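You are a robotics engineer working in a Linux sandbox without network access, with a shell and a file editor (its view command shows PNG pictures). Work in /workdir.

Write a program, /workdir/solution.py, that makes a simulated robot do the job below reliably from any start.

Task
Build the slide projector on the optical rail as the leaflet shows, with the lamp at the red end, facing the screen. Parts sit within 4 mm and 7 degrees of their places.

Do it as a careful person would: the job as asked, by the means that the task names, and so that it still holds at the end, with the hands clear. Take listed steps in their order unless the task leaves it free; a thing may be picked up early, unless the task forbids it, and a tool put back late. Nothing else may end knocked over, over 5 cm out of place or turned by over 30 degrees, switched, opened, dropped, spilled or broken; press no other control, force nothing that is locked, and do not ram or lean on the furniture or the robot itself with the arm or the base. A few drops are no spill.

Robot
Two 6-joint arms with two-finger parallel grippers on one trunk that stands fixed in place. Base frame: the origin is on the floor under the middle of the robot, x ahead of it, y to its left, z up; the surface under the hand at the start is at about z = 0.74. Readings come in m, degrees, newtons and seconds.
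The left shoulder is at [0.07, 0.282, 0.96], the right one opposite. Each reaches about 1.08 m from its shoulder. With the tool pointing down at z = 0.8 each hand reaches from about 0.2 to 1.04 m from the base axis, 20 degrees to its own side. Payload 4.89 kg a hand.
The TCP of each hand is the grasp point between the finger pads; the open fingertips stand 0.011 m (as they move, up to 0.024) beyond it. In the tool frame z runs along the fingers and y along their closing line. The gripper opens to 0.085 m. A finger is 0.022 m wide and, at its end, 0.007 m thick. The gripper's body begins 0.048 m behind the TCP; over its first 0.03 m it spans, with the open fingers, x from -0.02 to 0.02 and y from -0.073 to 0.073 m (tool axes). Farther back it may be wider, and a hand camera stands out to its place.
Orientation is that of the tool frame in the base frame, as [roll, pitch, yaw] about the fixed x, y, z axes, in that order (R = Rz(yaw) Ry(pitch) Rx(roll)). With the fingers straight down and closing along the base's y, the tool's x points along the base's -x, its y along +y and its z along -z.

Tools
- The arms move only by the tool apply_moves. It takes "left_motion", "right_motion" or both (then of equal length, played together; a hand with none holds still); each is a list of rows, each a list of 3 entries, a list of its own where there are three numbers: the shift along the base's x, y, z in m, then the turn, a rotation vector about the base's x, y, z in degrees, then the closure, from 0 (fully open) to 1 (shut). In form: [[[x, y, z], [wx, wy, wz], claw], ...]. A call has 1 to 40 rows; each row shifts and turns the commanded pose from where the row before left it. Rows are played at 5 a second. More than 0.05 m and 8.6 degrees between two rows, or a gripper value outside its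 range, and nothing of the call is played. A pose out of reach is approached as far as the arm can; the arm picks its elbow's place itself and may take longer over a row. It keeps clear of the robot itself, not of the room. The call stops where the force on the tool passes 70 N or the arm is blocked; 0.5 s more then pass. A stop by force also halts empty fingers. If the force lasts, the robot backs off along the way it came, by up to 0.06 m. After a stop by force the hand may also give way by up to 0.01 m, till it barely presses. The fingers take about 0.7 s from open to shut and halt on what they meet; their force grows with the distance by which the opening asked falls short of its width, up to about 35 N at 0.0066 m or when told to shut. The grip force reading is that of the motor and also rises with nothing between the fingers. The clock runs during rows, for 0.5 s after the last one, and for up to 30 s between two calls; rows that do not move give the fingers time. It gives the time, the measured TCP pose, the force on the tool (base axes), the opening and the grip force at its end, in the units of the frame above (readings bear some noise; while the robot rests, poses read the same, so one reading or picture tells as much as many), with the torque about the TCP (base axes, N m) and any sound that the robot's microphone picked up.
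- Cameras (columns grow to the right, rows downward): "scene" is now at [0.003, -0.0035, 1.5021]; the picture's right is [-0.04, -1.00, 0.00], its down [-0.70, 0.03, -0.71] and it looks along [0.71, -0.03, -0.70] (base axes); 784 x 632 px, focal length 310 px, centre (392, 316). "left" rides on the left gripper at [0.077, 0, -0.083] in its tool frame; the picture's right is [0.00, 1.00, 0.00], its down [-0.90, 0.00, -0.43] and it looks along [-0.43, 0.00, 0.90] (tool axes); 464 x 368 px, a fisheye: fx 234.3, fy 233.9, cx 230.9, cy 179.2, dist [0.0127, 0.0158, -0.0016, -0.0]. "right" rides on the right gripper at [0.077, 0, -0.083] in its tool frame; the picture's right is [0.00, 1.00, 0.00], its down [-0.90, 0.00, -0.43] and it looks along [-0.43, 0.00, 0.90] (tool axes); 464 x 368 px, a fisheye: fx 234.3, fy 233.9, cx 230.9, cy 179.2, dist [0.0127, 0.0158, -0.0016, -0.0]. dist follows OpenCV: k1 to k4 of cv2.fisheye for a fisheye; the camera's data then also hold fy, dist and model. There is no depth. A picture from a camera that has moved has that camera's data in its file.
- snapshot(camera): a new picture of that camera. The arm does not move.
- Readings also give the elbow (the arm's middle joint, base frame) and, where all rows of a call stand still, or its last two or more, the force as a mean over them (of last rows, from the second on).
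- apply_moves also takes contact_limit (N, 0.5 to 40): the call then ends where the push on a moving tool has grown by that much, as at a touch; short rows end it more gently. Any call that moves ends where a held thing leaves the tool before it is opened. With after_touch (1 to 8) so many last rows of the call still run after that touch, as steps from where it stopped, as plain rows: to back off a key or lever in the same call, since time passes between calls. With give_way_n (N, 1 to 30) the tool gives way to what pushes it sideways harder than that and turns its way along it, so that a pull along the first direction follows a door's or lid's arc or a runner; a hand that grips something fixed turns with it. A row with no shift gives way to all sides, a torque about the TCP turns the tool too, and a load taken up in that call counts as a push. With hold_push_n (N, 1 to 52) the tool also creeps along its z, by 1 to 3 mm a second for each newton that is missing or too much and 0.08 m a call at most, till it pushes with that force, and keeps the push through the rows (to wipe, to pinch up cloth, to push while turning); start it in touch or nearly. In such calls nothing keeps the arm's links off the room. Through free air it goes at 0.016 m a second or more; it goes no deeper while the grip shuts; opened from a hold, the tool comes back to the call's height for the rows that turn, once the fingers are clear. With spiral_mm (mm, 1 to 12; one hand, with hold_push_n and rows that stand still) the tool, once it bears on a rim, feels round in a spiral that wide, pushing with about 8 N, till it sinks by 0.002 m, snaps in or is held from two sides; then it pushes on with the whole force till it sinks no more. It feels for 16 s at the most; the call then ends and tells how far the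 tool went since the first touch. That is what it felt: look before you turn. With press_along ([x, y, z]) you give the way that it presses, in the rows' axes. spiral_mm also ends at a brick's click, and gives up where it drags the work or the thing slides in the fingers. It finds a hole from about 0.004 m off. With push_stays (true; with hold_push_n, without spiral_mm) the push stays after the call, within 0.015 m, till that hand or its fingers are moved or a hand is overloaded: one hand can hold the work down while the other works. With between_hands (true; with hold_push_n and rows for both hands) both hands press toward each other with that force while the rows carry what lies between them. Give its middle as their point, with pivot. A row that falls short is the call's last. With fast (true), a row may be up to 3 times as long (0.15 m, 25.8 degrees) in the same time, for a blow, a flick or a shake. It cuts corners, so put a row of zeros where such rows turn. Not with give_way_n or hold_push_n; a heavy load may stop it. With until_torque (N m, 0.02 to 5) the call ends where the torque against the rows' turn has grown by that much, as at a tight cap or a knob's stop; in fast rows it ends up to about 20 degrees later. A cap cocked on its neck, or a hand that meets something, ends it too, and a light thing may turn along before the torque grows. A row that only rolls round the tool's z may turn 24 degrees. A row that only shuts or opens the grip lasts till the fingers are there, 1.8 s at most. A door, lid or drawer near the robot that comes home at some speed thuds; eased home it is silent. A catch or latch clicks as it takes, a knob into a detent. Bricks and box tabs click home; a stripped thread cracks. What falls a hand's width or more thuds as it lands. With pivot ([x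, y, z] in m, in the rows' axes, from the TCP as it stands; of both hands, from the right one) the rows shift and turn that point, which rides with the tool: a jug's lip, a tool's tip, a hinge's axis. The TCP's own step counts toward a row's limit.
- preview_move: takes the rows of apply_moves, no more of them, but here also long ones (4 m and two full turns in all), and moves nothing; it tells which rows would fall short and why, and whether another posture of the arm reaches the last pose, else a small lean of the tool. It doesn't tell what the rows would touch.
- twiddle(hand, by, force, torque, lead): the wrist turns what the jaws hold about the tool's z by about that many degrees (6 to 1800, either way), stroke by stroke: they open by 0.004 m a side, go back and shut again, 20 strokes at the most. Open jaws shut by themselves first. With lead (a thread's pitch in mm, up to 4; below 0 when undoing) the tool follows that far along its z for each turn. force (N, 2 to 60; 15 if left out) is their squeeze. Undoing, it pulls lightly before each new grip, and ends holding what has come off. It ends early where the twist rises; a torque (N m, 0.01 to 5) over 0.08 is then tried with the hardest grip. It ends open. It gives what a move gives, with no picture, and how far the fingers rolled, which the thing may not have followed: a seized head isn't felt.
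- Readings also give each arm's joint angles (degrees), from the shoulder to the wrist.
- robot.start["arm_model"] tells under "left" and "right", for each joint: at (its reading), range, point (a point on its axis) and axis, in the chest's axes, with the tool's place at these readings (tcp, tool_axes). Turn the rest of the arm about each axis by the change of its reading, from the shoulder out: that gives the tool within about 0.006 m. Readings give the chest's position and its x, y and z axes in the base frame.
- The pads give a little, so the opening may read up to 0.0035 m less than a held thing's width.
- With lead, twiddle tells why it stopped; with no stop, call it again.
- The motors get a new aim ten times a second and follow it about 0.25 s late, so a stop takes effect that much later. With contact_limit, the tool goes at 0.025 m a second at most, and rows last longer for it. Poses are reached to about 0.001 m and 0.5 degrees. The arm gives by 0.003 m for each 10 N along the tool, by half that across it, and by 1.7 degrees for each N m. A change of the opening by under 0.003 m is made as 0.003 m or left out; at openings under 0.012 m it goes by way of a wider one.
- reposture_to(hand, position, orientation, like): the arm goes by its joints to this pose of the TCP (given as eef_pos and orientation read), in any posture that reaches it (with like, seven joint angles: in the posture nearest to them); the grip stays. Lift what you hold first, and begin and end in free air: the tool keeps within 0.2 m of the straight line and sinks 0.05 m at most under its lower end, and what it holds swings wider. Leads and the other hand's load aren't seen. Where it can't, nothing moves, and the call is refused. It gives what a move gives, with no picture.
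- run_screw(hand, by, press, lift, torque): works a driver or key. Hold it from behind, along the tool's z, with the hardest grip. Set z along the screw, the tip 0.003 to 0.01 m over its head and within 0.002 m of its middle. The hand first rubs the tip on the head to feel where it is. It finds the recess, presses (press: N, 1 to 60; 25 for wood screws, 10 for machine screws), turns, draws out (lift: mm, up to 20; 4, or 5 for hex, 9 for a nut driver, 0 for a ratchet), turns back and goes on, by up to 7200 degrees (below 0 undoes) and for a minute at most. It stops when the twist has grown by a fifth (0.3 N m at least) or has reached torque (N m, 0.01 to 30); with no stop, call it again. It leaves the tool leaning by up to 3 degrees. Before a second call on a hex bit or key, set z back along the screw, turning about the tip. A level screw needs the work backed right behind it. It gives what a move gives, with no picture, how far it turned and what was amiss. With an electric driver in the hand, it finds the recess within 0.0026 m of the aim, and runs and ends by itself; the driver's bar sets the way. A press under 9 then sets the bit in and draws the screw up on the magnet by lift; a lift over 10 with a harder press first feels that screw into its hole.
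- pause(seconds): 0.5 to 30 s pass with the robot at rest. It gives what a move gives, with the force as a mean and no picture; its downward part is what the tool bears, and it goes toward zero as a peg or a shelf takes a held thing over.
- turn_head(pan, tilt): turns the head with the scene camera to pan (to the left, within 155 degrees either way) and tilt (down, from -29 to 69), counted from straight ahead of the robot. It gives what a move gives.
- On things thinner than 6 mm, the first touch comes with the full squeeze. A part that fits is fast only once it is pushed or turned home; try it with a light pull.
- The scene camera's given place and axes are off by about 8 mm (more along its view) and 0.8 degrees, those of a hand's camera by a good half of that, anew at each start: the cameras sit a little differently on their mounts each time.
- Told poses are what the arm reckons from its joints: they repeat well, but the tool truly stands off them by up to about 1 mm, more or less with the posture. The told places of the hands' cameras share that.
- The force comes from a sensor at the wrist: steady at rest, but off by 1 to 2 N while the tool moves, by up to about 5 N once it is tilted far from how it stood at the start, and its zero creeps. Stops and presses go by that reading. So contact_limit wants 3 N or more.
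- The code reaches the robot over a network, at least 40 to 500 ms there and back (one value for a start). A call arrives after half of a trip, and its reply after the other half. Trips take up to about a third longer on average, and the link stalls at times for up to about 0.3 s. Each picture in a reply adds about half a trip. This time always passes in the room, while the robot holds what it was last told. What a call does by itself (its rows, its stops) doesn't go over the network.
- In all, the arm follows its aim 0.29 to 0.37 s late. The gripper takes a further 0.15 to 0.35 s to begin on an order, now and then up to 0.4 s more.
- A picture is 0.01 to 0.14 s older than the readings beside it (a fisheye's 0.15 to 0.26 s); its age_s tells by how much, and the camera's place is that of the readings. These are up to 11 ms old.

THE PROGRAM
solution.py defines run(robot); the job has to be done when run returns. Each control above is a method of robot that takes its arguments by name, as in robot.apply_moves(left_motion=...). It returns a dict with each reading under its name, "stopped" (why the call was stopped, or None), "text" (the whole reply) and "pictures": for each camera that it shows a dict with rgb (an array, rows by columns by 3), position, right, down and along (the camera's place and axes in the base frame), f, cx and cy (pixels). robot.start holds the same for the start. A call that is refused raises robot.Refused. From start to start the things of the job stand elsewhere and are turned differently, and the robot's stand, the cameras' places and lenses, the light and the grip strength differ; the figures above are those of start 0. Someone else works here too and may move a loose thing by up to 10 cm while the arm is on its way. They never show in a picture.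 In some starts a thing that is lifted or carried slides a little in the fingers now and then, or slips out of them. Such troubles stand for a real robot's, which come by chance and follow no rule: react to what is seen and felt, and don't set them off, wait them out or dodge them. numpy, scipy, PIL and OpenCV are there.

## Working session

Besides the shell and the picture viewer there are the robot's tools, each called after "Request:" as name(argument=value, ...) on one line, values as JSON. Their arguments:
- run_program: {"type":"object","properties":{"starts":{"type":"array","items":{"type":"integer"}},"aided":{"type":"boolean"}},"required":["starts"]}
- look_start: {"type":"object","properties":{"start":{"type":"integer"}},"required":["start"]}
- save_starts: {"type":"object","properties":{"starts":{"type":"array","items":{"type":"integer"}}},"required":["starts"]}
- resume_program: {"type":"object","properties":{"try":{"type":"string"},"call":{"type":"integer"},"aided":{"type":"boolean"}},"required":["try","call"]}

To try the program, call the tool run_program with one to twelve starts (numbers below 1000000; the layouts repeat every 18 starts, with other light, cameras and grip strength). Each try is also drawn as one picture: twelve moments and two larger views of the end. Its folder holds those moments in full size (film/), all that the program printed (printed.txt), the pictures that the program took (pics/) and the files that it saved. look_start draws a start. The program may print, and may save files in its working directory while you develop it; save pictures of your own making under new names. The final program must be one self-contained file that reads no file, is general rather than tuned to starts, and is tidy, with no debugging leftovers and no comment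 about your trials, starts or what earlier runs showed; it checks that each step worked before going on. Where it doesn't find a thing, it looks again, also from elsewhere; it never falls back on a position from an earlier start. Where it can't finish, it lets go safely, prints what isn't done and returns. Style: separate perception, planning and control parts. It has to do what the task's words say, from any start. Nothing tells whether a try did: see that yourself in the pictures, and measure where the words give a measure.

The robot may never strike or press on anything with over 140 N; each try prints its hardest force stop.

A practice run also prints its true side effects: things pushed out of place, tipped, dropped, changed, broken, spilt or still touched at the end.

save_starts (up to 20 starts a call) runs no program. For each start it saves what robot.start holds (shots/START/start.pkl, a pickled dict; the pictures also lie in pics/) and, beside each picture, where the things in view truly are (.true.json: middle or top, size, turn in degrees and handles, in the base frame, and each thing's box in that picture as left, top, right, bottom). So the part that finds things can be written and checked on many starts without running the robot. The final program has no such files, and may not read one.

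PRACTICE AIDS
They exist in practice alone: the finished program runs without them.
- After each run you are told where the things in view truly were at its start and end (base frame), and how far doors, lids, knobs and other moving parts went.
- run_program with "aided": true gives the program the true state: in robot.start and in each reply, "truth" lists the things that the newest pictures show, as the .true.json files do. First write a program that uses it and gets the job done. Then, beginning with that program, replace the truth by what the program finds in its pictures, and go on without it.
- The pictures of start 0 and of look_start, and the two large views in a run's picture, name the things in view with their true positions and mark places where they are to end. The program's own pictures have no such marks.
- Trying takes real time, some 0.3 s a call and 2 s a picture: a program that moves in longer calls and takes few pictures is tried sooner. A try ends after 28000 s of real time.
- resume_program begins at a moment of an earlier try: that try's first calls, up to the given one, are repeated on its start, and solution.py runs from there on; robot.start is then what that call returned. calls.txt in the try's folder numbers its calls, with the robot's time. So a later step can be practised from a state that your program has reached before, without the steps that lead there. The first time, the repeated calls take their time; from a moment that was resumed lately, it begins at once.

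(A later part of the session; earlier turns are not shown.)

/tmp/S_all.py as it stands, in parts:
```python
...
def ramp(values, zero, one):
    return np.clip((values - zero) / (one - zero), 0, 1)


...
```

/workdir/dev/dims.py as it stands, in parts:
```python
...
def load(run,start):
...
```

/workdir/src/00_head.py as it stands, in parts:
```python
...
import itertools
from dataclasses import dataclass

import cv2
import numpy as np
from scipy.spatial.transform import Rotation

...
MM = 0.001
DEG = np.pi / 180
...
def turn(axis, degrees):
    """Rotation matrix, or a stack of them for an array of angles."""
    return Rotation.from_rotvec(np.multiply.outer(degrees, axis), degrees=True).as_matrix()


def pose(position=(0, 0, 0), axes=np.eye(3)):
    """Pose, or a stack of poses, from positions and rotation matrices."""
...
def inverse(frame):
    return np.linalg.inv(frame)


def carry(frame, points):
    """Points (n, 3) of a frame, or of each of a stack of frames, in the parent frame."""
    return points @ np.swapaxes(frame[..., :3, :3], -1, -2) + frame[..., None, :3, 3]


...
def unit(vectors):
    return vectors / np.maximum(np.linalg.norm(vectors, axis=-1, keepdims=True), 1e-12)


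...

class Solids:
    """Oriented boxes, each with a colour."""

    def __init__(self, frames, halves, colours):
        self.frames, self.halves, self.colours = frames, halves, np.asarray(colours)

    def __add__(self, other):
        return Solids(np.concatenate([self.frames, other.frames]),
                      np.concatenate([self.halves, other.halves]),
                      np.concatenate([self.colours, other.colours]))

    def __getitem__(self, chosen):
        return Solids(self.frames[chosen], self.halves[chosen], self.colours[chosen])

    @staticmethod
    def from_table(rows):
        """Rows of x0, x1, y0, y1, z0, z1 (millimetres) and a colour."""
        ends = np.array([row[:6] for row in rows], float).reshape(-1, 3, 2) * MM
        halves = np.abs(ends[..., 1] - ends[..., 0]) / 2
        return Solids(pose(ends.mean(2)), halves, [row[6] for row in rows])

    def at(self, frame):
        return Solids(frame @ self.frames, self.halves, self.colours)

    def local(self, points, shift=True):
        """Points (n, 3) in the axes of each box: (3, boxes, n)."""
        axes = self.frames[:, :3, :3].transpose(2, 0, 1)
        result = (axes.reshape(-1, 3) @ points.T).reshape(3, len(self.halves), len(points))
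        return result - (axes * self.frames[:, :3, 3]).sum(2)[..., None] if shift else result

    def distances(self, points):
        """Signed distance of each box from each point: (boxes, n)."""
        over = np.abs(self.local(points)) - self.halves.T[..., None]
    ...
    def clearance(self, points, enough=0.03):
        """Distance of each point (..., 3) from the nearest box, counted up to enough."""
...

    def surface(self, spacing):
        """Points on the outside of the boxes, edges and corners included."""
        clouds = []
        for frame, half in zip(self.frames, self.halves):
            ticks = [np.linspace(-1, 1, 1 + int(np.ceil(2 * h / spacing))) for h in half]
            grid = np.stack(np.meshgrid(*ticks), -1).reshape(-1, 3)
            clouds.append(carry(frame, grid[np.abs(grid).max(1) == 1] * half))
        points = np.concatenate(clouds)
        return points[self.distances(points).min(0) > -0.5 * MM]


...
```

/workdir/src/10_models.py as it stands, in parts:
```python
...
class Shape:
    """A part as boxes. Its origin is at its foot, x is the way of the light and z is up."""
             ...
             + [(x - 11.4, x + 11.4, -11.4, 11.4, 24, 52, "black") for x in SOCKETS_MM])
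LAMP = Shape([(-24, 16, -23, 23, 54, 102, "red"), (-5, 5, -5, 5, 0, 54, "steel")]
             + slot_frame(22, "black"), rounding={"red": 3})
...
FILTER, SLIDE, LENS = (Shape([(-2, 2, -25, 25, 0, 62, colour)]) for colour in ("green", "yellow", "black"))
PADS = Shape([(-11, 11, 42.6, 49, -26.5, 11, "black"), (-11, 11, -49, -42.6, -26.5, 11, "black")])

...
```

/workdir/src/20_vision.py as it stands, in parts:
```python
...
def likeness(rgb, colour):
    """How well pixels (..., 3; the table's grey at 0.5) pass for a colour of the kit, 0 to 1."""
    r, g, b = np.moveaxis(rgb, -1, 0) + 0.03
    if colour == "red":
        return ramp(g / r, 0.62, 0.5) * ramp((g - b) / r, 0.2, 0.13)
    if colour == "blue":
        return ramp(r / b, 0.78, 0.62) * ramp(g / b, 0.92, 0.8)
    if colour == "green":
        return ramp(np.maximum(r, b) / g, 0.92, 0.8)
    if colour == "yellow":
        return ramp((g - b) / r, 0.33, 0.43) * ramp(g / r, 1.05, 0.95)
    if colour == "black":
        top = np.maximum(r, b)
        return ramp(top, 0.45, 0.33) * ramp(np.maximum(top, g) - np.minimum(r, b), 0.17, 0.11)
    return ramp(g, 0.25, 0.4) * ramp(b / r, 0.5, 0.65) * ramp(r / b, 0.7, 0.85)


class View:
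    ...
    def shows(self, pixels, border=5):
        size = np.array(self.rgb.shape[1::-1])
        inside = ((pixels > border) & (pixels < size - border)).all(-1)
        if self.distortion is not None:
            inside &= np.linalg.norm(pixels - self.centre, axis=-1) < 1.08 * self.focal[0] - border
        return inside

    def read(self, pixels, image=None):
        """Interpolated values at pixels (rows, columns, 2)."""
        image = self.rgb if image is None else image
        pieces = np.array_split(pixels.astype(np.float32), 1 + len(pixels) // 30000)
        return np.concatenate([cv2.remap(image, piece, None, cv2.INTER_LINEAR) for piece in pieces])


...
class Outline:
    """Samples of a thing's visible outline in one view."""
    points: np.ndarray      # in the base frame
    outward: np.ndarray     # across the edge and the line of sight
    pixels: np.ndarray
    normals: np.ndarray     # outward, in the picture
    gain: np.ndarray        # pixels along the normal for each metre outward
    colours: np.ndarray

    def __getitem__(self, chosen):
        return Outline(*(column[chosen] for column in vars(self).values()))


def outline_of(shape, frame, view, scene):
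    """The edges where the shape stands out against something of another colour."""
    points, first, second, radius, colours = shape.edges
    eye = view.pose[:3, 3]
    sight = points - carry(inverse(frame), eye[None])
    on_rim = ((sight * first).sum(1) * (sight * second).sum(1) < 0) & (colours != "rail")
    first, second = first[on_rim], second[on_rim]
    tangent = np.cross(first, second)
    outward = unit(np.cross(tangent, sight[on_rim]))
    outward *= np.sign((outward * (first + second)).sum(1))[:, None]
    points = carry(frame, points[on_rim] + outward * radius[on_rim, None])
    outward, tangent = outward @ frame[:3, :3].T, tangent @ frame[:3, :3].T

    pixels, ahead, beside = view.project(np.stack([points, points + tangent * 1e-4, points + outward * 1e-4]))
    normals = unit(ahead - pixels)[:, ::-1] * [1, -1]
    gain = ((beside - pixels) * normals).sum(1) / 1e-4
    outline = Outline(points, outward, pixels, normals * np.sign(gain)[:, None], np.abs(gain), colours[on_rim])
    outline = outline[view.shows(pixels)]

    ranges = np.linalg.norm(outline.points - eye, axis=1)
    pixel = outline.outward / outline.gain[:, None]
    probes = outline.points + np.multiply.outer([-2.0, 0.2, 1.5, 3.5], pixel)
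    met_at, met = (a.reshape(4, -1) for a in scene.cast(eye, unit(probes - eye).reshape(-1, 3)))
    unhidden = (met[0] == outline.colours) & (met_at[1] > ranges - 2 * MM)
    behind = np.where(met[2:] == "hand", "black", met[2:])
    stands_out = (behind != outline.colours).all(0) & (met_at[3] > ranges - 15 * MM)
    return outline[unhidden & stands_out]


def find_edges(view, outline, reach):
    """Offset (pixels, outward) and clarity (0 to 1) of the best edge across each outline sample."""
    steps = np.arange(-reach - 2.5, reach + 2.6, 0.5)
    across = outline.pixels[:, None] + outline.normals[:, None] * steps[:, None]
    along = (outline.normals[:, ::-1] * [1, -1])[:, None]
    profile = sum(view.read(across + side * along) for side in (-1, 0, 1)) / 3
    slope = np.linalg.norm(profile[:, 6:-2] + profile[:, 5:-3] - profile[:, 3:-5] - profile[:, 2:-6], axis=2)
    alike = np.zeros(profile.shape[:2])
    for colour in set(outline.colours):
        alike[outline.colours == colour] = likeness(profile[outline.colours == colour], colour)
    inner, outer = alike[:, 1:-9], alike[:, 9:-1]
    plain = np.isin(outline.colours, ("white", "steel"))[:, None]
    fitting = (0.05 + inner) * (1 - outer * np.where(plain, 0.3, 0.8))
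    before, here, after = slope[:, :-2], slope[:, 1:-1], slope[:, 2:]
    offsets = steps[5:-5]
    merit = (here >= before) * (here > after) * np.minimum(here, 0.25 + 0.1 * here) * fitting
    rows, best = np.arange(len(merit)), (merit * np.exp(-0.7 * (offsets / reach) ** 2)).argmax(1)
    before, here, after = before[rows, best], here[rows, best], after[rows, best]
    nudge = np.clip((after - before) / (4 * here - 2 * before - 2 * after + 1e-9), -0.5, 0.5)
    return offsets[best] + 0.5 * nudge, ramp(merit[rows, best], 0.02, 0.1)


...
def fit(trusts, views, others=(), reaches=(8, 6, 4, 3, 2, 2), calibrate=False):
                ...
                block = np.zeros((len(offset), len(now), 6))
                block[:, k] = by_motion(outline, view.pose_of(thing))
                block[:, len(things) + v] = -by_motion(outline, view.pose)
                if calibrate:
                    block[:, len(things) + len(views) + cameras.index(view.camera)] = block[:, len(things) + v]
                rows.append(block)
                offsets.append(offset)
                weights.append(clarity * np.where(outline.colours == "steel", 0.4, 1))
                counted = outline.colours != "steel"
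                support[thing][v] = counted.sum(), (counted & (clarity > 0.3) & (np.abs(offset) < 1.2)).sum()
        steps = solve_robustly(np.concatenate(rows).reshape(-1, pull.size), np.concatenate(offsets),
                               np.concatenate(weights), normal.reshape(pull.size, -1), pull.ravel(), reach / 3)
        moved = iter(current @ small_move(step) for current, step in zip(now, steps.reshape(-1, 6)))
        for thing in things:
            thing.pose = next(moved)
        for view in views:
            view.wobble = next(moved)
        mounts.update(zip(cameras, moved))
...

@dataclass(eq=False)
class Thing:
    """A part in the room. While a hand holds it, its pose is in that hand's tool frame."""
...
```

View /workdir/v/m.png

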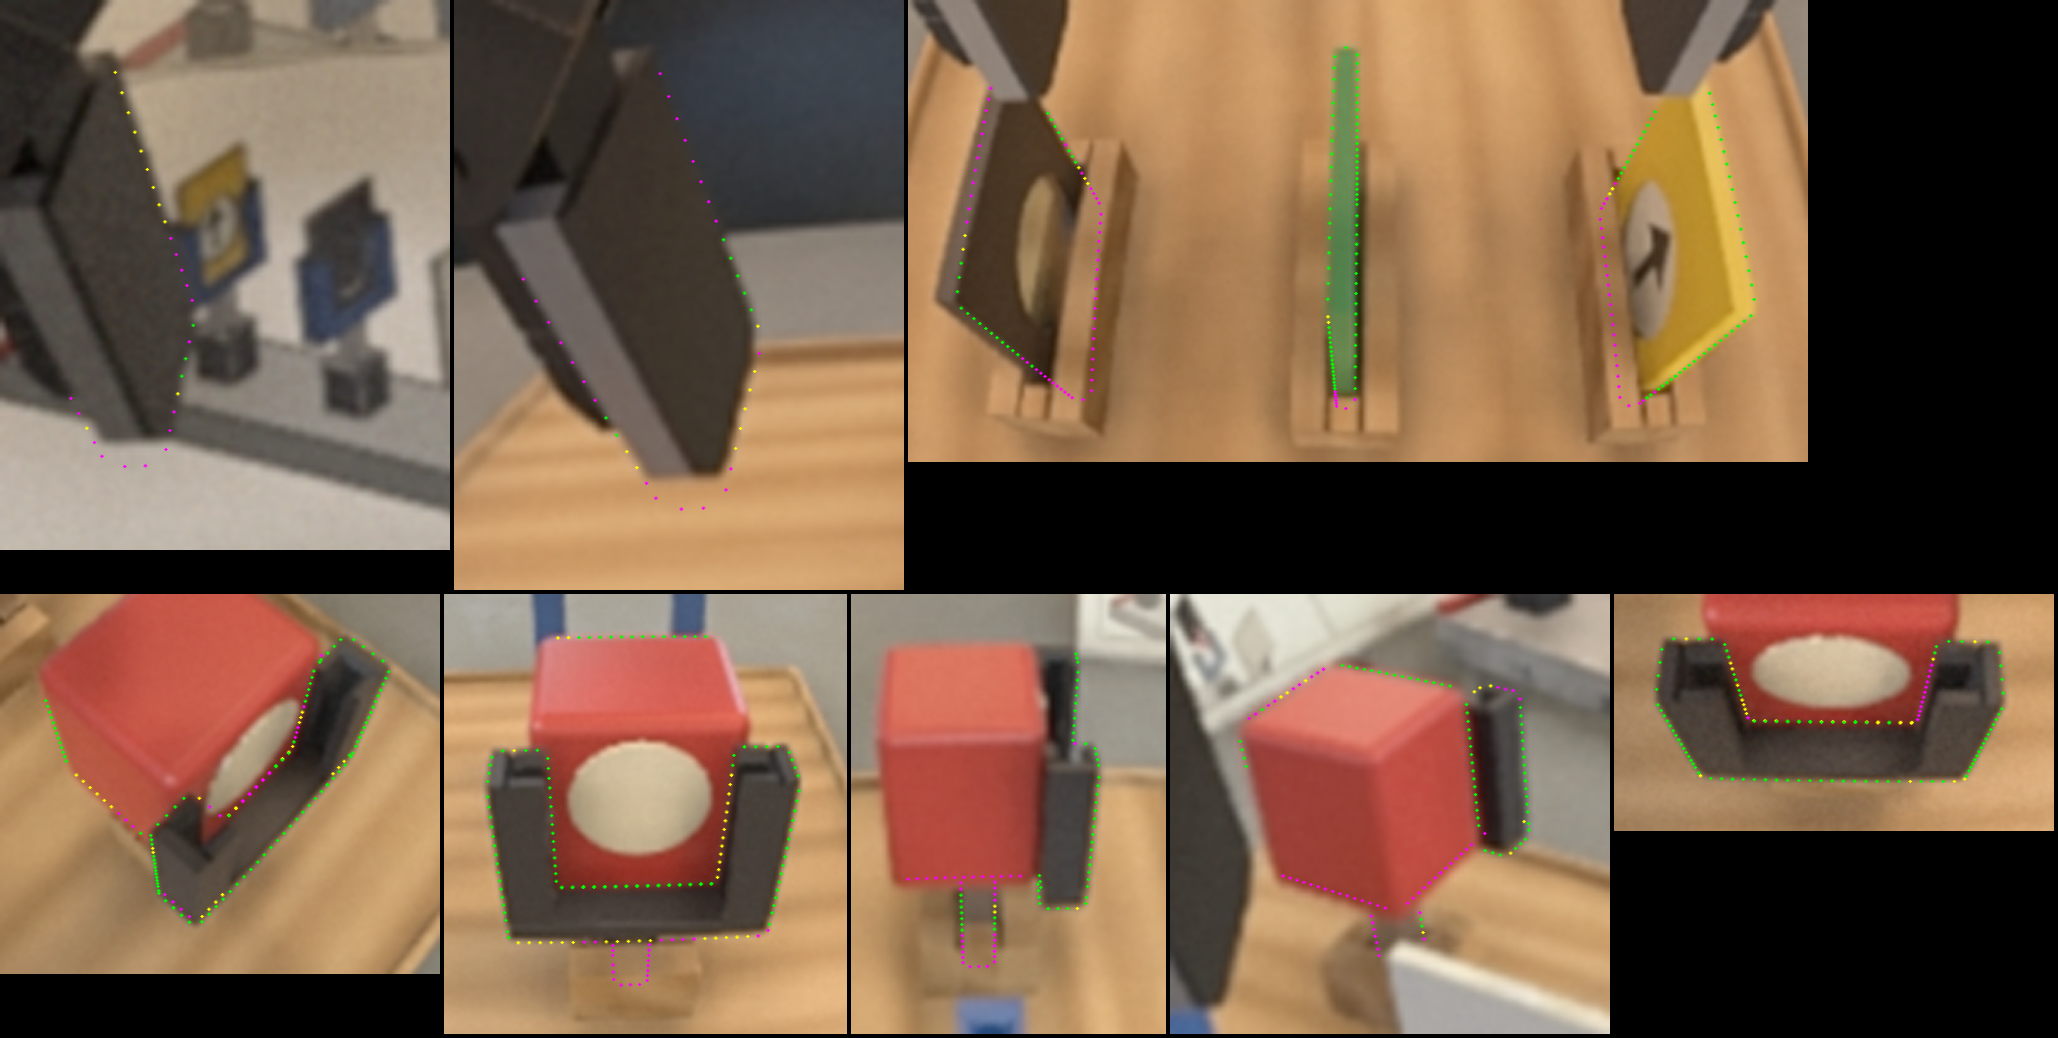

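```bash
cd /workdir; python3 - <<'E'
s=open('src/10_models.py').read()
s=s.replace('(-24, 16, -23, 23, 54, 102, "red"), (-5, 5, -5, 5, 0, 54, "steel")','(-24, 16, -23, 23, 50, 102, "red"), (-5, 5, -5, 5, 0, 50, "steel")')
s=s.replace('PADS = Shape([(-11, 11, 42.6, 49, -26.5, 11, "black"), (-11, 11, -49, -42.6, -26.5, 11, "black")])','PADS = Shape([(-10.5, 10.5, side * 42.5, side * 50, -26.5, 9.5, "black") for side in (-1, 1)])')
open('src/10_models.py','w').write(s)
s=open('src/20_vision.py').read()
s=s.replace("""    colours: np.ndarray

    def __getitem__""","""    colours: np.ndarray
    radii: np.ndarray

    def __getitem__""")
s=s.replace("""    outline = Outline(points, outward, pixels, normals * np.sign(gain)[:, None], np.abs(gain), colours[on_rim])
    outline = outline[view.shows(pixels)]
""","""    outline = Outline(points, outward, pixels, normals * np.sign(gain)[:, None], np.abs(gain),
                      colours[on_rim], radius[on_rim])[view.shows(pixels)]
""")
s=s.replace("""    met_at, met =""","""    probes[1:] += outline.outward * outline.radii[:, None] * 0.42
    met_at, met =""")
s=s.replace("""    profile = sum(view.read(across + side * along) for side in (-1, 0, 1)) / 3
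    slope = np.linalg.norm(profile[:, 6:-2] + profile[:, 5:-3] - profile[:, 3:-5] - profile[:, 2:-6], axis=2)
""","""    profile = sum(view.read(across + side * along) for side in (-1, 0, 1)) / 3
    slope, light_slope = (np.linalg.norm(p[:, 6:-2] + p[:, 5:-3] - p[:, 3:-5] - p[:, 2:-6], axis=2)
                          for p in (profile, profile ** 2))
""")
s=s.replace("""    before, here, after = slope[:, :-2], slope[:, 1:-1], slope[:, 2:]""","""    before, here, after = light_slope[:, :-2], light_slope[:, 1:-1], light_slope[:, 2:]""")
s=s.replace("np.minimum(here, 0.25 + 0.1 * here)","np.minimum(slope, 0.25 + 0.1 * slope)[:, 1:-1]")
s=s.replace("ramp(top, 0.45, 0.33) * ramp(np.maximum(top, g) - np.minimum(r, b), 0.17, 0.11)","ramp(top, 0.6, 0.42) * ramp(np.maximum(top, g) - np.minimum(r, b), 0.22, 0.15)")
open('src/20_vision.py','w').write(s)
E
python3 dev/dims.py | grep -E "pads|bias|lamp|lens|^[0-9]|holder blue"
cat > dev/cols.py <<'E'
from util import *
import matplotlib; matplotlib.use('Agg'); import matplotlib.pyplot as plt
E
python3 -c "import matplotlib; print('mpl')"; python3 -c "import sklearn"
```

```text
pads only {'left': array([ 0.8601, -3.5382, -2.4106, -0.2915,  0.6262, -0.3133]), 'right': array([-2.4441,  1.5169,  4.4008, -0.9671, -0.9295,  2.0486])}
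0.9434857368469238 19 {'left': array([ 0.1618,  1.5816,  1.6728, -8.7293,  4.5196, -3.6652]), 'right': array([-1.3543,  1.1428,  6.3158, -2.7693, -8.777 ,  4.4655])}
projector lamp [-0.2119  0.6991  0.0174  0.6298 -0.4452  4.9991] [1617. 1479.]
mounted lens [-0.289   0.65   -0.0277  0.1222 -0.0102 -3.7914] [525. 328.]
bias [-0.0001  0.001  -0.0607] res 0.12000590909401654 mount [ 0.0518  0.0498  0.6636 -0.5982  0.6172 -0.0355  0.1541 -0.6707 -0.0071 -0.7261 -0.3834  1.4364]
projector lamp red  -23.8   15.8  -22.6   22.8   50.3  101.7
projector lamp steel   -4.6    5.1   -5.9    4.9      -      -
projector lamp black   15.9   27.9  -29.8   29.8   50.4   55.6
projector lamp black   15.8   28.0  -29.9  -18.8   53.6   95.8
projector lamp black   15.8   28.1   19.1   30.2   54.9   95.8
slot holder blue   -6.0    5.9  -29.8   29.8   50.1   55.3
slot holder blue   -6.1    6.1  -30.2  -19.0   55.4   95.6
slot holder blue   -6.1    6.2   19.1   30.1   55.1   95.7
mounted lens black   -2.0    1.9  -25.2   25.2    4.9   61.5
padsleft black   -9.9    9.5  -50.2  -41.9      -   10.0
padsleft black   -9.7    9.7   42.2   50.5      -    9.8
padsright black   -9.5    9.9  -50.1  -41.9      -   10.3
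padsright black   -9.4    9.9   41.9   50.5      -   10.1
pads only {'left': array([ 1.8979, -1.2983, -6.9945, -0.2374, -0.02  , -2.1524]), 'right': array([-1.5543,  0.9997, -4.1757, -1.4115, -0.6749, -0.6461])}
0.7424752712249756 19 {'left': array([ 1.8568, -0.7311, -6.5238,  4.0739, -0.7185, -2.9724]), 'right': array([-1.881 ,  0.1028, -2.6009, -4.5085, -1.9081, -1.9194])}
projector lamp [-0.3042  0.3273 -0.023  -0.0508 -0.127  -5.9228] [1336. 1226.]
mounted lens [ 1.3353 -0.3843  0.0032 -0.0389  0.0603 11.4519] [121.  64.]
bias [-0.0006  0.      0.0023] res 0.11890905173201477 mount [ 0.0566  0.008   0.2759 -0.0598  0.5212 -0.5246  0.2998 -0.4108 -0.1481 -1.8859  0.2876  0.2511]
projector lamp red  -23.7   16.0  -22.7   22.8   50.4  101.6
projector lamp steel   -5.2    5.4   -5.0    4.9   -0.0      -
projector lamp black   16.0   27.9  -29.8   29.7   50.3   55.8
projector lamp black   15.8   28.0  -30.1  -19.0   53.9   96.0
projector lamp black   15.9   28.0   19.0   30.0      -   96.0
slot holder blue   -6.1    6.0  -29.8   29.7   50.2   55.0
slot holder blue   -6.1    6.1  -30.0  -19.1   55.3   95.8
slot holder blue   -6.0    6.0   19.0   30.0   56.0   96.0
mounted lens black   -2.1    2.0  -24.9   25.0      -   61.7
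padsleft black  -10.1    9.4  -50.3  -42.1      -    9.4
padsleft black  -10.0    9.4   42.2   50.4      -    9.5
padsright black   -9.6    9.9  -50.1  -42.0      -   10.0
padsright black   -9.4    9.9   42.1   50.5      -   10.1Traceback (most recent call last):
  File "<string>", line 1, in <module>
    import matplotlib; print('mpl')
    ^^^^^^^^^^^^^^^^^
ModuleNotFoundError: No module named 'matplotlib'
Traceback (most recent call last):
  File "<string>", line 1, in <module>
    import sklearn
ModuleNotFoundError: No module named 'sklearn'
```

```bash
cd /workdir; python3 - <<'E'
s=open('src/00_head.py').read()
a=s.index('    def surface(self, spacing):')
s=s[:a]+'''    def wire(self, spacing):
        """Points along the edges of the boxes."""
        clouds = [np.zeros((0, 3))]
        for frame, half in zip(self.frames, self.halves):
            ticks = [np.linspace(-1, 1, 1 + int(np.ceil(2 * h / spacing))) for h in half]
            grid = lattice(*ticks)
            clouds.append(carry(frame, grid[(np.abs(grid) == 1).sum(1) >= 2] * half))
        return np.concatenate(clouds)


class Body:
    """Boxes and points on their edges: what a test for collisions needs."""

    def __init__(self, solids, points=None):
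        if points is None:
            points = solids.wire(12 * MM)
            points = points[solids.clearance(points) > -0.5 * MM]
        self.solids, self.points = solids, points

    def __add__(self, other):
        return Body(self.solids + other.solids, np.concatenate([self.points, other.points]))

    def at(self, frame):
        return Body(self.solids.at(frame), carry(frame, self.points))

    def gaps(self, frames, other):
        """Distance from the other body with this one at each of a stack of frames."""
        cloud = carry(frames, self.points)
        near = ((other.points > cloud.min((0, 1)) - 0.03) & (other.points < cloud.max((0, 1)) + 0.03)).all(1)
        theirs = carry(inverse(frames), other.points[near])
        return np.hstack([other.solids.clearance(cloud), self.solids.clearance(theirs)]).min(1)

'''
s=s.replace('''class Solids:
''','''def lattice(*ticks):
    """All combinations of the ticks, one in each row."""
    return np.stack(np.meshgrid(*ticks, indexing="ij"), -1).reshape(-1, len(ticks))


class Solids:
''')
s=s.replace('''    def at(self, frame):
        return Solids(''','''    @staticmethod
    def beam(start, end, across, half_width, half_depth, overhang):
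        """A part of the robot between two points."""
        along = unit(end - start)
        side = unit(np.cross(along, across))
        frame = pose((start + end) / 2, np.column_stack([np.cross(side, along), side, along]))
        half = [half_width, half_depth, np.linalg.norm(end - start) / 2 + overhang]
        return Solids(frame[None], np.array([half]), ["hand"])

    def at(self, frame):
        return Solids(''')
s=s.replace('from dataclasses import dataclass\n','from dataclasses import dataclass\nfrom functools import lru_cache\n').replace('from scipy.spatial.transform','from scipy.spatial import ConvexHull\nfrom scipy.spatial.transform')
open('src/00_head.py','w').write(s)
s=open('src/20_vision.py').read()
s=s[:s.index('@dataclass(eq=False)\nclass Thing')].rstrip()+'\n\n'
s=s.replace('''                counted = outline.colours != "steel"
                support[thing][v] = counted.sum(), (counted & (clarity > 0.3) & (np.abs(offset) < 1.2)).sum()''','''                support[thing][v] = len(offset), ((clarity > 0.3) & (np.abs(offset) < 1.2)).sum()''')
open('src/20_vision.py','w').write(s)
E
cat > src/10_models.py <<'E'

# ======================================================================================
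# Models
# ======================================================================================

TABLE_Z = 0.74
TRAY_Z = TABLE_Z + 5 * MM
HANDS = ("left", "right")
OTHER = dict(zip(HANDS, HANDS[::-1]))
FULL_OPENING = 0.085
HALF_TURN = pose(axes=turn(Z, 180))
FINGERS_DOWN = turn(Y, 180)
CAMERA_ON_TOOL = pose((0.077, 0, -0.083), turn(Y, -25.5) @ turn(Z, 90))


class Shape(Body):
    """A part as boxes. Its origin is at its foot, x is the way of the light and z is up.

    The first box has the colour by which the part is searched. spots lists where it may be pinched,
    as a closing axis and a point (millimetres); stand is what holds it upright on its tray.
    """

    def __init__(self, rows, spots=(), stand=None, two_faced=True, rounding=None):
        super().__init__(Solids.from_table(rows))
        self.spots, self.stand, self.two_faced = spots, stand, two_faced
        self.low, self.high = self.points.min(0), self.points.max(0)
        self.middle = (self.low + self.high) / 2
        self.mass_centre = np.average(self.solids.frames[:, :3, 3], 0, self.solids.halves.prod(1))
        self.edges = self.sample_edges(rounding or {})

    def sample_edges(self, rounding):
        """Points along all edges, with their two face normals, radius and colour."""
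        samples = []
        for frame, half, colour in zip(self.solids.frames, self.solids.halves, self.solids.colours):
            radius = rounding.get(colour, 0) * MM
            for along, first, second in itertools.product(range(3), (-1, 1), (-1, 1)):
                tangent, a, b = np.roll(np.eye(3), -along, 0) * [[1], [first], [second]]
                span = half[along] - radius - 0.8 * MM
                count = np.clip(round(2 * span / (2.5 * MM)), 1, 32)
                for offset in ((np.arange(count) + 0.5) / count * 2 - 1) * span:
                    point = frame[:3, 3] + (a + b) * (half - radius) + tangent * offset
                    samples.append((point, a, b, radius, colour))
        return [np.array(column) for column in zip(*samples)]


def slot_frame(x, colour):
    return [(x - 6, x + 6, 19, 30, 56, 96, colour), (x - 6, x + 6, -30, -19, 56, 96, colour),
            (x - 6, x + 6, -30, 30, 50, 56, colour)]


def spots(axis, xs, ys, zs):
    return [(axis, point) for point in itertools.product(xs, ys, zs)]


SOCKETS = (-125, -35, 45, 135)
POST = (-5, 5, -5, 5, 0, 50, "steel")
POST_SPOTS = spots(0, [0], [0], [12, 28]) + spots(1, [0], [0], [12, 28])
POST_STAND = Shape([(-17, 17, -17, 17, 0, 22, "wood")])
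MOUNT_STAND = Shape([(-10, 10, -34, 34, 0, 18, "wood")])
LEAFLET = Shape([(0, 3, -210, 210, 0, 300, "paper")])
RAIL = Shape([(-160, -150, -35, 35, 24, 30, "red"), (-160, 160, -35, 35, 0, 24, "rail")]
             + [(x - 11.4, x + 11.4, -11.4, 11.4, 24, 52, "black") for x in SOCKETS], two_faced=False)
LAMP = Shape([(-24, 16, -23, 23, 50, 102, "red"), POST] + slot_frame(22, "black"),
             spots(1, [-14, -8, -2], [0], [64, 76, 88]) + spots(0, [0], [-8, 0, 8], [76, 88]) + POST_SPOTS,
             POST_STAND, two_faced=False, rounding={"red": 4})
HOLDER = Shape(slot_frame(0, "blue") + [POST],
               spots(1, [0], [0], [62, 74, 86]) + spots(0, [0], [-24.5, 24.5], [62, 84]) + POST_SPOTS, POST_STAND)
SCREEN = Shape([(-2, 2, -40, 40, 54, 124, "white"), (-6, 6, -12, 12, 50, 58, "black"), POST],
               spots(0, [0], [-28, 0, 28], [70, 90, 112]) + spots(1, [0], [0], [68, 95, 112]) + POST_SPOTS,
               POST_STAND)
MOUNT_SPOTS = (spots(0, [0], [-15, 0, 15], [10, 31, 52]) + spots(1, [0], [0], [10, 31, 46, 54])
               + spots(2, [0], [0], [31]))
FILTER, SLIDE, LENS = (Shape([(-2, 2, -25, 25, 0, 62, colour)], MOUNT_SPOTS, MOUNT_STAND)
                       for colour in ("green", "yellow", "black"))


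@dataclass(frozen=True)
class Step:
    """A step of the leaflet: the part goes down into a socket or slot of its base (millimetres)."""
    part: str
    shape: Shape
    base: str
    seat: tuple
    depth: float


STEPS = (Step("lamp", LAMP, "rail", (SOCKETS[0], 0, 24), 28),
         Step("first holder", HOLDER, "rail", (SOCKETS[1], 0, 24), 28),
         Step("second holder", HOLDER, "rail", (SOCKETS[2], 0, 24), 28),
         Step("screen", SCREEN, "rail", (SOCKETS[3], 0, 24), 28),
         Step("colour filter", FILTER, "lamp", (22, 0, 56), 40),
         Step("arrow slide", SLIDE, "first holder", (0, 0, 56), 40),
         Step("lens", LENS, "second holder", (0, 0, 56), 40))


@dataclass(eq=False)
class Thing:
    """A part in the room. While a hand holds it, its pose is in that hand's tool frame."""
    name: str
    shape: Shape
    pose: np.ndarray = None
    hand: str = None


def tip_reach(opening):
    """How far the fingertips stand beyond the TCP: they swing on links."""
    return np.sqrt(0.05715 ** 2 - (opening / 2 - 0.0049) ** 2) - 0.0325


def hand_solids(opening):
    """The hand in its tool frame. The last four boxes are the fingertips."""
    y, tip = opening / 2 / MM, tip_reach(opening) / MM
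    palm = Solids.from_table([(-20, 20, -40, 40, -100, -48, "hand"), (-35, 35, -35, 35, -200, -98, "hand"),
                              (-54, -30, -18, 18, -120, -82, "hand"), (37, 70, -16, 16, -126, -104, "hand"),
                              (64, 99, -17, 17, -118, -84, "hand")])
    links = Solids.from_table([(-14, 14, y + 1, y + 20, tip - 52, tip - 37.5, "hand")])
    knuckle = (0, 44 + 22 * np.sqrt(0.1 + y / 47), -66 - 0.5 * y)
    for start, end, width in (((0, 12.7, -76.6), (0, y + 7.8, tip - 44.6), 39),
                              (knuckle, (0, y + 25, tip - 51), 27), (knuckle, (0, 31, -83), 20)):
        links += Solids.beam(np.array(start) * MM, np.array(end) * MM, X, width / 2 * MM, 6.5 * MM, 6 * MM)
    tips = Solids.from_table([(-11, 11, y, y + 7.5, tip - 37.5, tip, "hand"),
                              (-5, 5, y + 7.5, y + 12, tip - 37.5, tip - 6, "hand")])
    return palm + links + links.at(HALF_TURN) + tips + tips.at(HALF_TURN)


@lru_cache(maxsize=None)
def hand_body(opening_mm):
    """The hand with room to spare round all but its fingertips."""
    solids = hand_solids(opening_mm * MM)
    solids.halves[:5] += 6 * MM
    solids.halves[5:-4] += 2 * MM
    return Body(solids)


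class Arm:
    """Closed-form kinematics of an arm, elbow up. The right arm is solved as a mirrored left one."""
    RADIUS = 0.06

    def __init__(self, hand, start):
        model = start["arm_model"][hand]
        self.mirror = np.diag([1, 1 if hand == "left" else -1, 1, 1])
        points = np.array([*model["point"], model["tcp"]])[[0, 1, 3, 4, 5, 6, 7]]
        links, sideways = np.diff(points, axis=0), np.array(model["axis"][1])
        self.base = (points[0] + start["chest position"]) @ self.mirror[:3, :3]
        self.offset = abs((points[4] - points[0]) @ sideways)
        self.upper, self.fore = np.linalg.norm(np.cross(links[1:3], sideways), axis=1)
        self.wrist, self.tool = np.linalg.norm(links[4:], axis=1)

    def solve(self, tools):
        """Joint angles (..., 6; degrees) for tool poses. Out of reach, the elbow's angle is negative."""
        tools = self.mirror @ tools @ self.mirror
        x, z = tools[..., :3, 0], tools[..., :3, 2]
        centre = tools[..., :3, 3] - self.tool * z - self.base
        away = np.maximum(np.hypot(centre[..., 0], centre[..., 1]), self.offset)
        heading = np.arctan2(centre[..., 1], centre[..., 0]) + np.arcsin(self.offset / away)
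        ahead, side = self.plane(heading)
        link = unit(np.cross(z, side))
        dip = np.arctan2(-link[..., 2], (link * ahead).sum(-1))
        out, up = (centre * ahead).sum(-1) - self.wrist * np.cos(dip), centre[..., 2] + self.wrist * np.sin(dip)
        cosine = (out ** 2 + up ** 2 - self.upper ** 2 - self.fore ** 2) / (2 * self.upper * self.fore)
        elbow = np.arccos(np.clip(cosine, -1, 1)) - np.maximum(cosine - 1, 0)
        shoulder = np.arctan2(out, up) - np.arctan2(np.sin(elbow), self.upper / self.fore + np.cos(elbow))
        swing = np.arccos(np.clip(-(z * side).sum(-1), -1, 1))
        roll = np.arctan2((x * np.cross(z, link)).sum(-1), -(x * link).sum(-1))
        return np.stack([-heading, shoulder, elbow, shoulder + elbow - dip, swing, roll], -1) / DEG

    def forward(self, joints):
        """Tool poses, and the corners (..., 7, 3) of the arm from the shoulder to the flange."""
        pan, shoulder, elbow, pitch, swing, roll = np.moveaxis(joints * DEG, -1, 0)[..., None]
        ahead, side = self.plane(-pan[..., 0])
        dip = shoulder + elbow - pitch
        link = np.cos(dip) * ahead - np.sin(dip) * Z
        z = np.sin(swing) * np.cross(side, link) - np.cos(swing) * side
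        x = np.sin(roll) * np.cross(z, link) - np.cos(roll) * link
        corners = self.base + np.cumsum(np.stack([
            -self.offset * side, self.upper * (np.sin(shoulder) * ahead + np.cos(shoulder) * Z), self.offset * side,
            self.fore * (np.sin(shoulder + elbow) * ahead + np.cos(shoulder + elbow) * Z), -self.offset * side,
            self.wrist * link, 0.04 * z, (self.tool - 0.04) * z], -2), -2)
        tools = pose(corners[..., -1, :], np.stack([x, np.cross(z, x), z], -1))
        return self.mirror @ tools @ self.mirror, corners[..., :-1, :] @ self.mirror[:3, :3]

    @staticmethod
    def plane(heading):
        cos, sin = np.cos(heading)[..., None], np.sin(heading)[..., None]
        return cos * X + sin * Y, cos * Y - sin * X

    @staticmethod
    def strain(joints):
        """How near the posture is to a joint's end or a singularity: 0 at ease, 1.4 at the limit."""
        pan, _, elbow, pitch, swing, roll = np.moveaxis(joints, -1, 0)
        return np.max([0 * pan, (abs(pan) - 45) / 25, (45 - elbow) / 27, (elbow - 125) / 20,
                       (abs(pitch - 137) - 65) / 25, (abs(swing - 90) - 40) / 25, (abs(roll) - 151) / 16], 0)

    def spine(self, joints):
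        """Points (..., n, 3) along the middle of the links; the last twelve are in the wrist."""
        corners = self.forward(joints)[1]
        return np.concatenate([np.linspace(corners[..., k, :], corners[..., k + 1, :], count, axis=-2)
                               for k, count in enumerate((8, 4, 10, 5, 4, 3))], -2)

    def solids(self, tool):
        corners = self.forward(self.solve(tool))[1]
        beams = [Solids.beam(a, b, np.array([0.3, 0.5, 0.8]), 0.05, 0.05, 0.06)
                 for a, b in zip(corners, corners[1:])]
        return sum(beams[1:], beams[0])


class World:
    """All that is known: the things, what stands round them, and the state of the hands."""

    def __init__(self, start):
        self.arms = {hand: Arm(hand, start) for hand in HANDS}
        self.things = {"rail": Thing("rail", RAIL), **{s.part: Thing(s.part, s.shape) for s in STEPS}}
        self.fixtures = []
        self.bench = None
        self.tools, self.openings = {}, {}
        self.note(start)

    def note(self, reply):
        for hand in HANDS:
            axes = Rotation.from_euler("xyz", reply[f"{hand}_orientation"], degrees=True).as_matrix()
            self.tools[hand] = pose(reply[f"{hand}_eef_pos"], axes)
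            self.openings[hand] = reply[f"{hand}_opening"]

    def known(self):
        return [thing for thing in (*self.things.values(), *self.fixtures) if thing.pose is not None]

    def pose_of(self, thing):
        return self.tools[thing.hand] @ thing.pose if thing.hand else thing.pose

    def middle_of(self, thing):
        return carry(self.pose_of(thing), thing.shape.middle[None])[0]

    def seat_of(self, step):
        return self.things[step.base].pose @ pose(np.array(step.seat) * MM)

    def mark_bench(self):
        """Note the corners of the area over which the kit is laid out."""
        places = np.array([self.middle_of(t) for t in self.things.values() if t.pose is not None])
        self.bench = places.min(0), places.max(0)

E
python3 - <<'E'
import json,numpy as np
c=json.load(open('/workdir/shots/2/pics/000_scene.json'))
def ray(u,v): return np.array(c['along'])+np.array(c['right'])*(u-c['cx'])/c['f']+np.array(c['down'])*(v-c['cy'])/c['f']
P=np.array(c['position'])
for u,v,z in[(783,522,.9),(597,235,.9),(542,107,.9),(618,347,.74),(156,322,.74),(250,173,.74),(183,265,.725)]:
    d=ray(u,v);print((P+d*(z-P[2])/d[2]).round(3))
E
```

```text
[ 0.228 -0.524  0.9  ]
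[ 0.925 -0.469  0.9  ]
[ 1.885 -0.512  0.9  ]
[ 0.681 -0.507  0.74 ]
[0.69  0.667 0.74 ]
[1.529 0.684 0.74 ]
[0.945 0.713 0.725]
```

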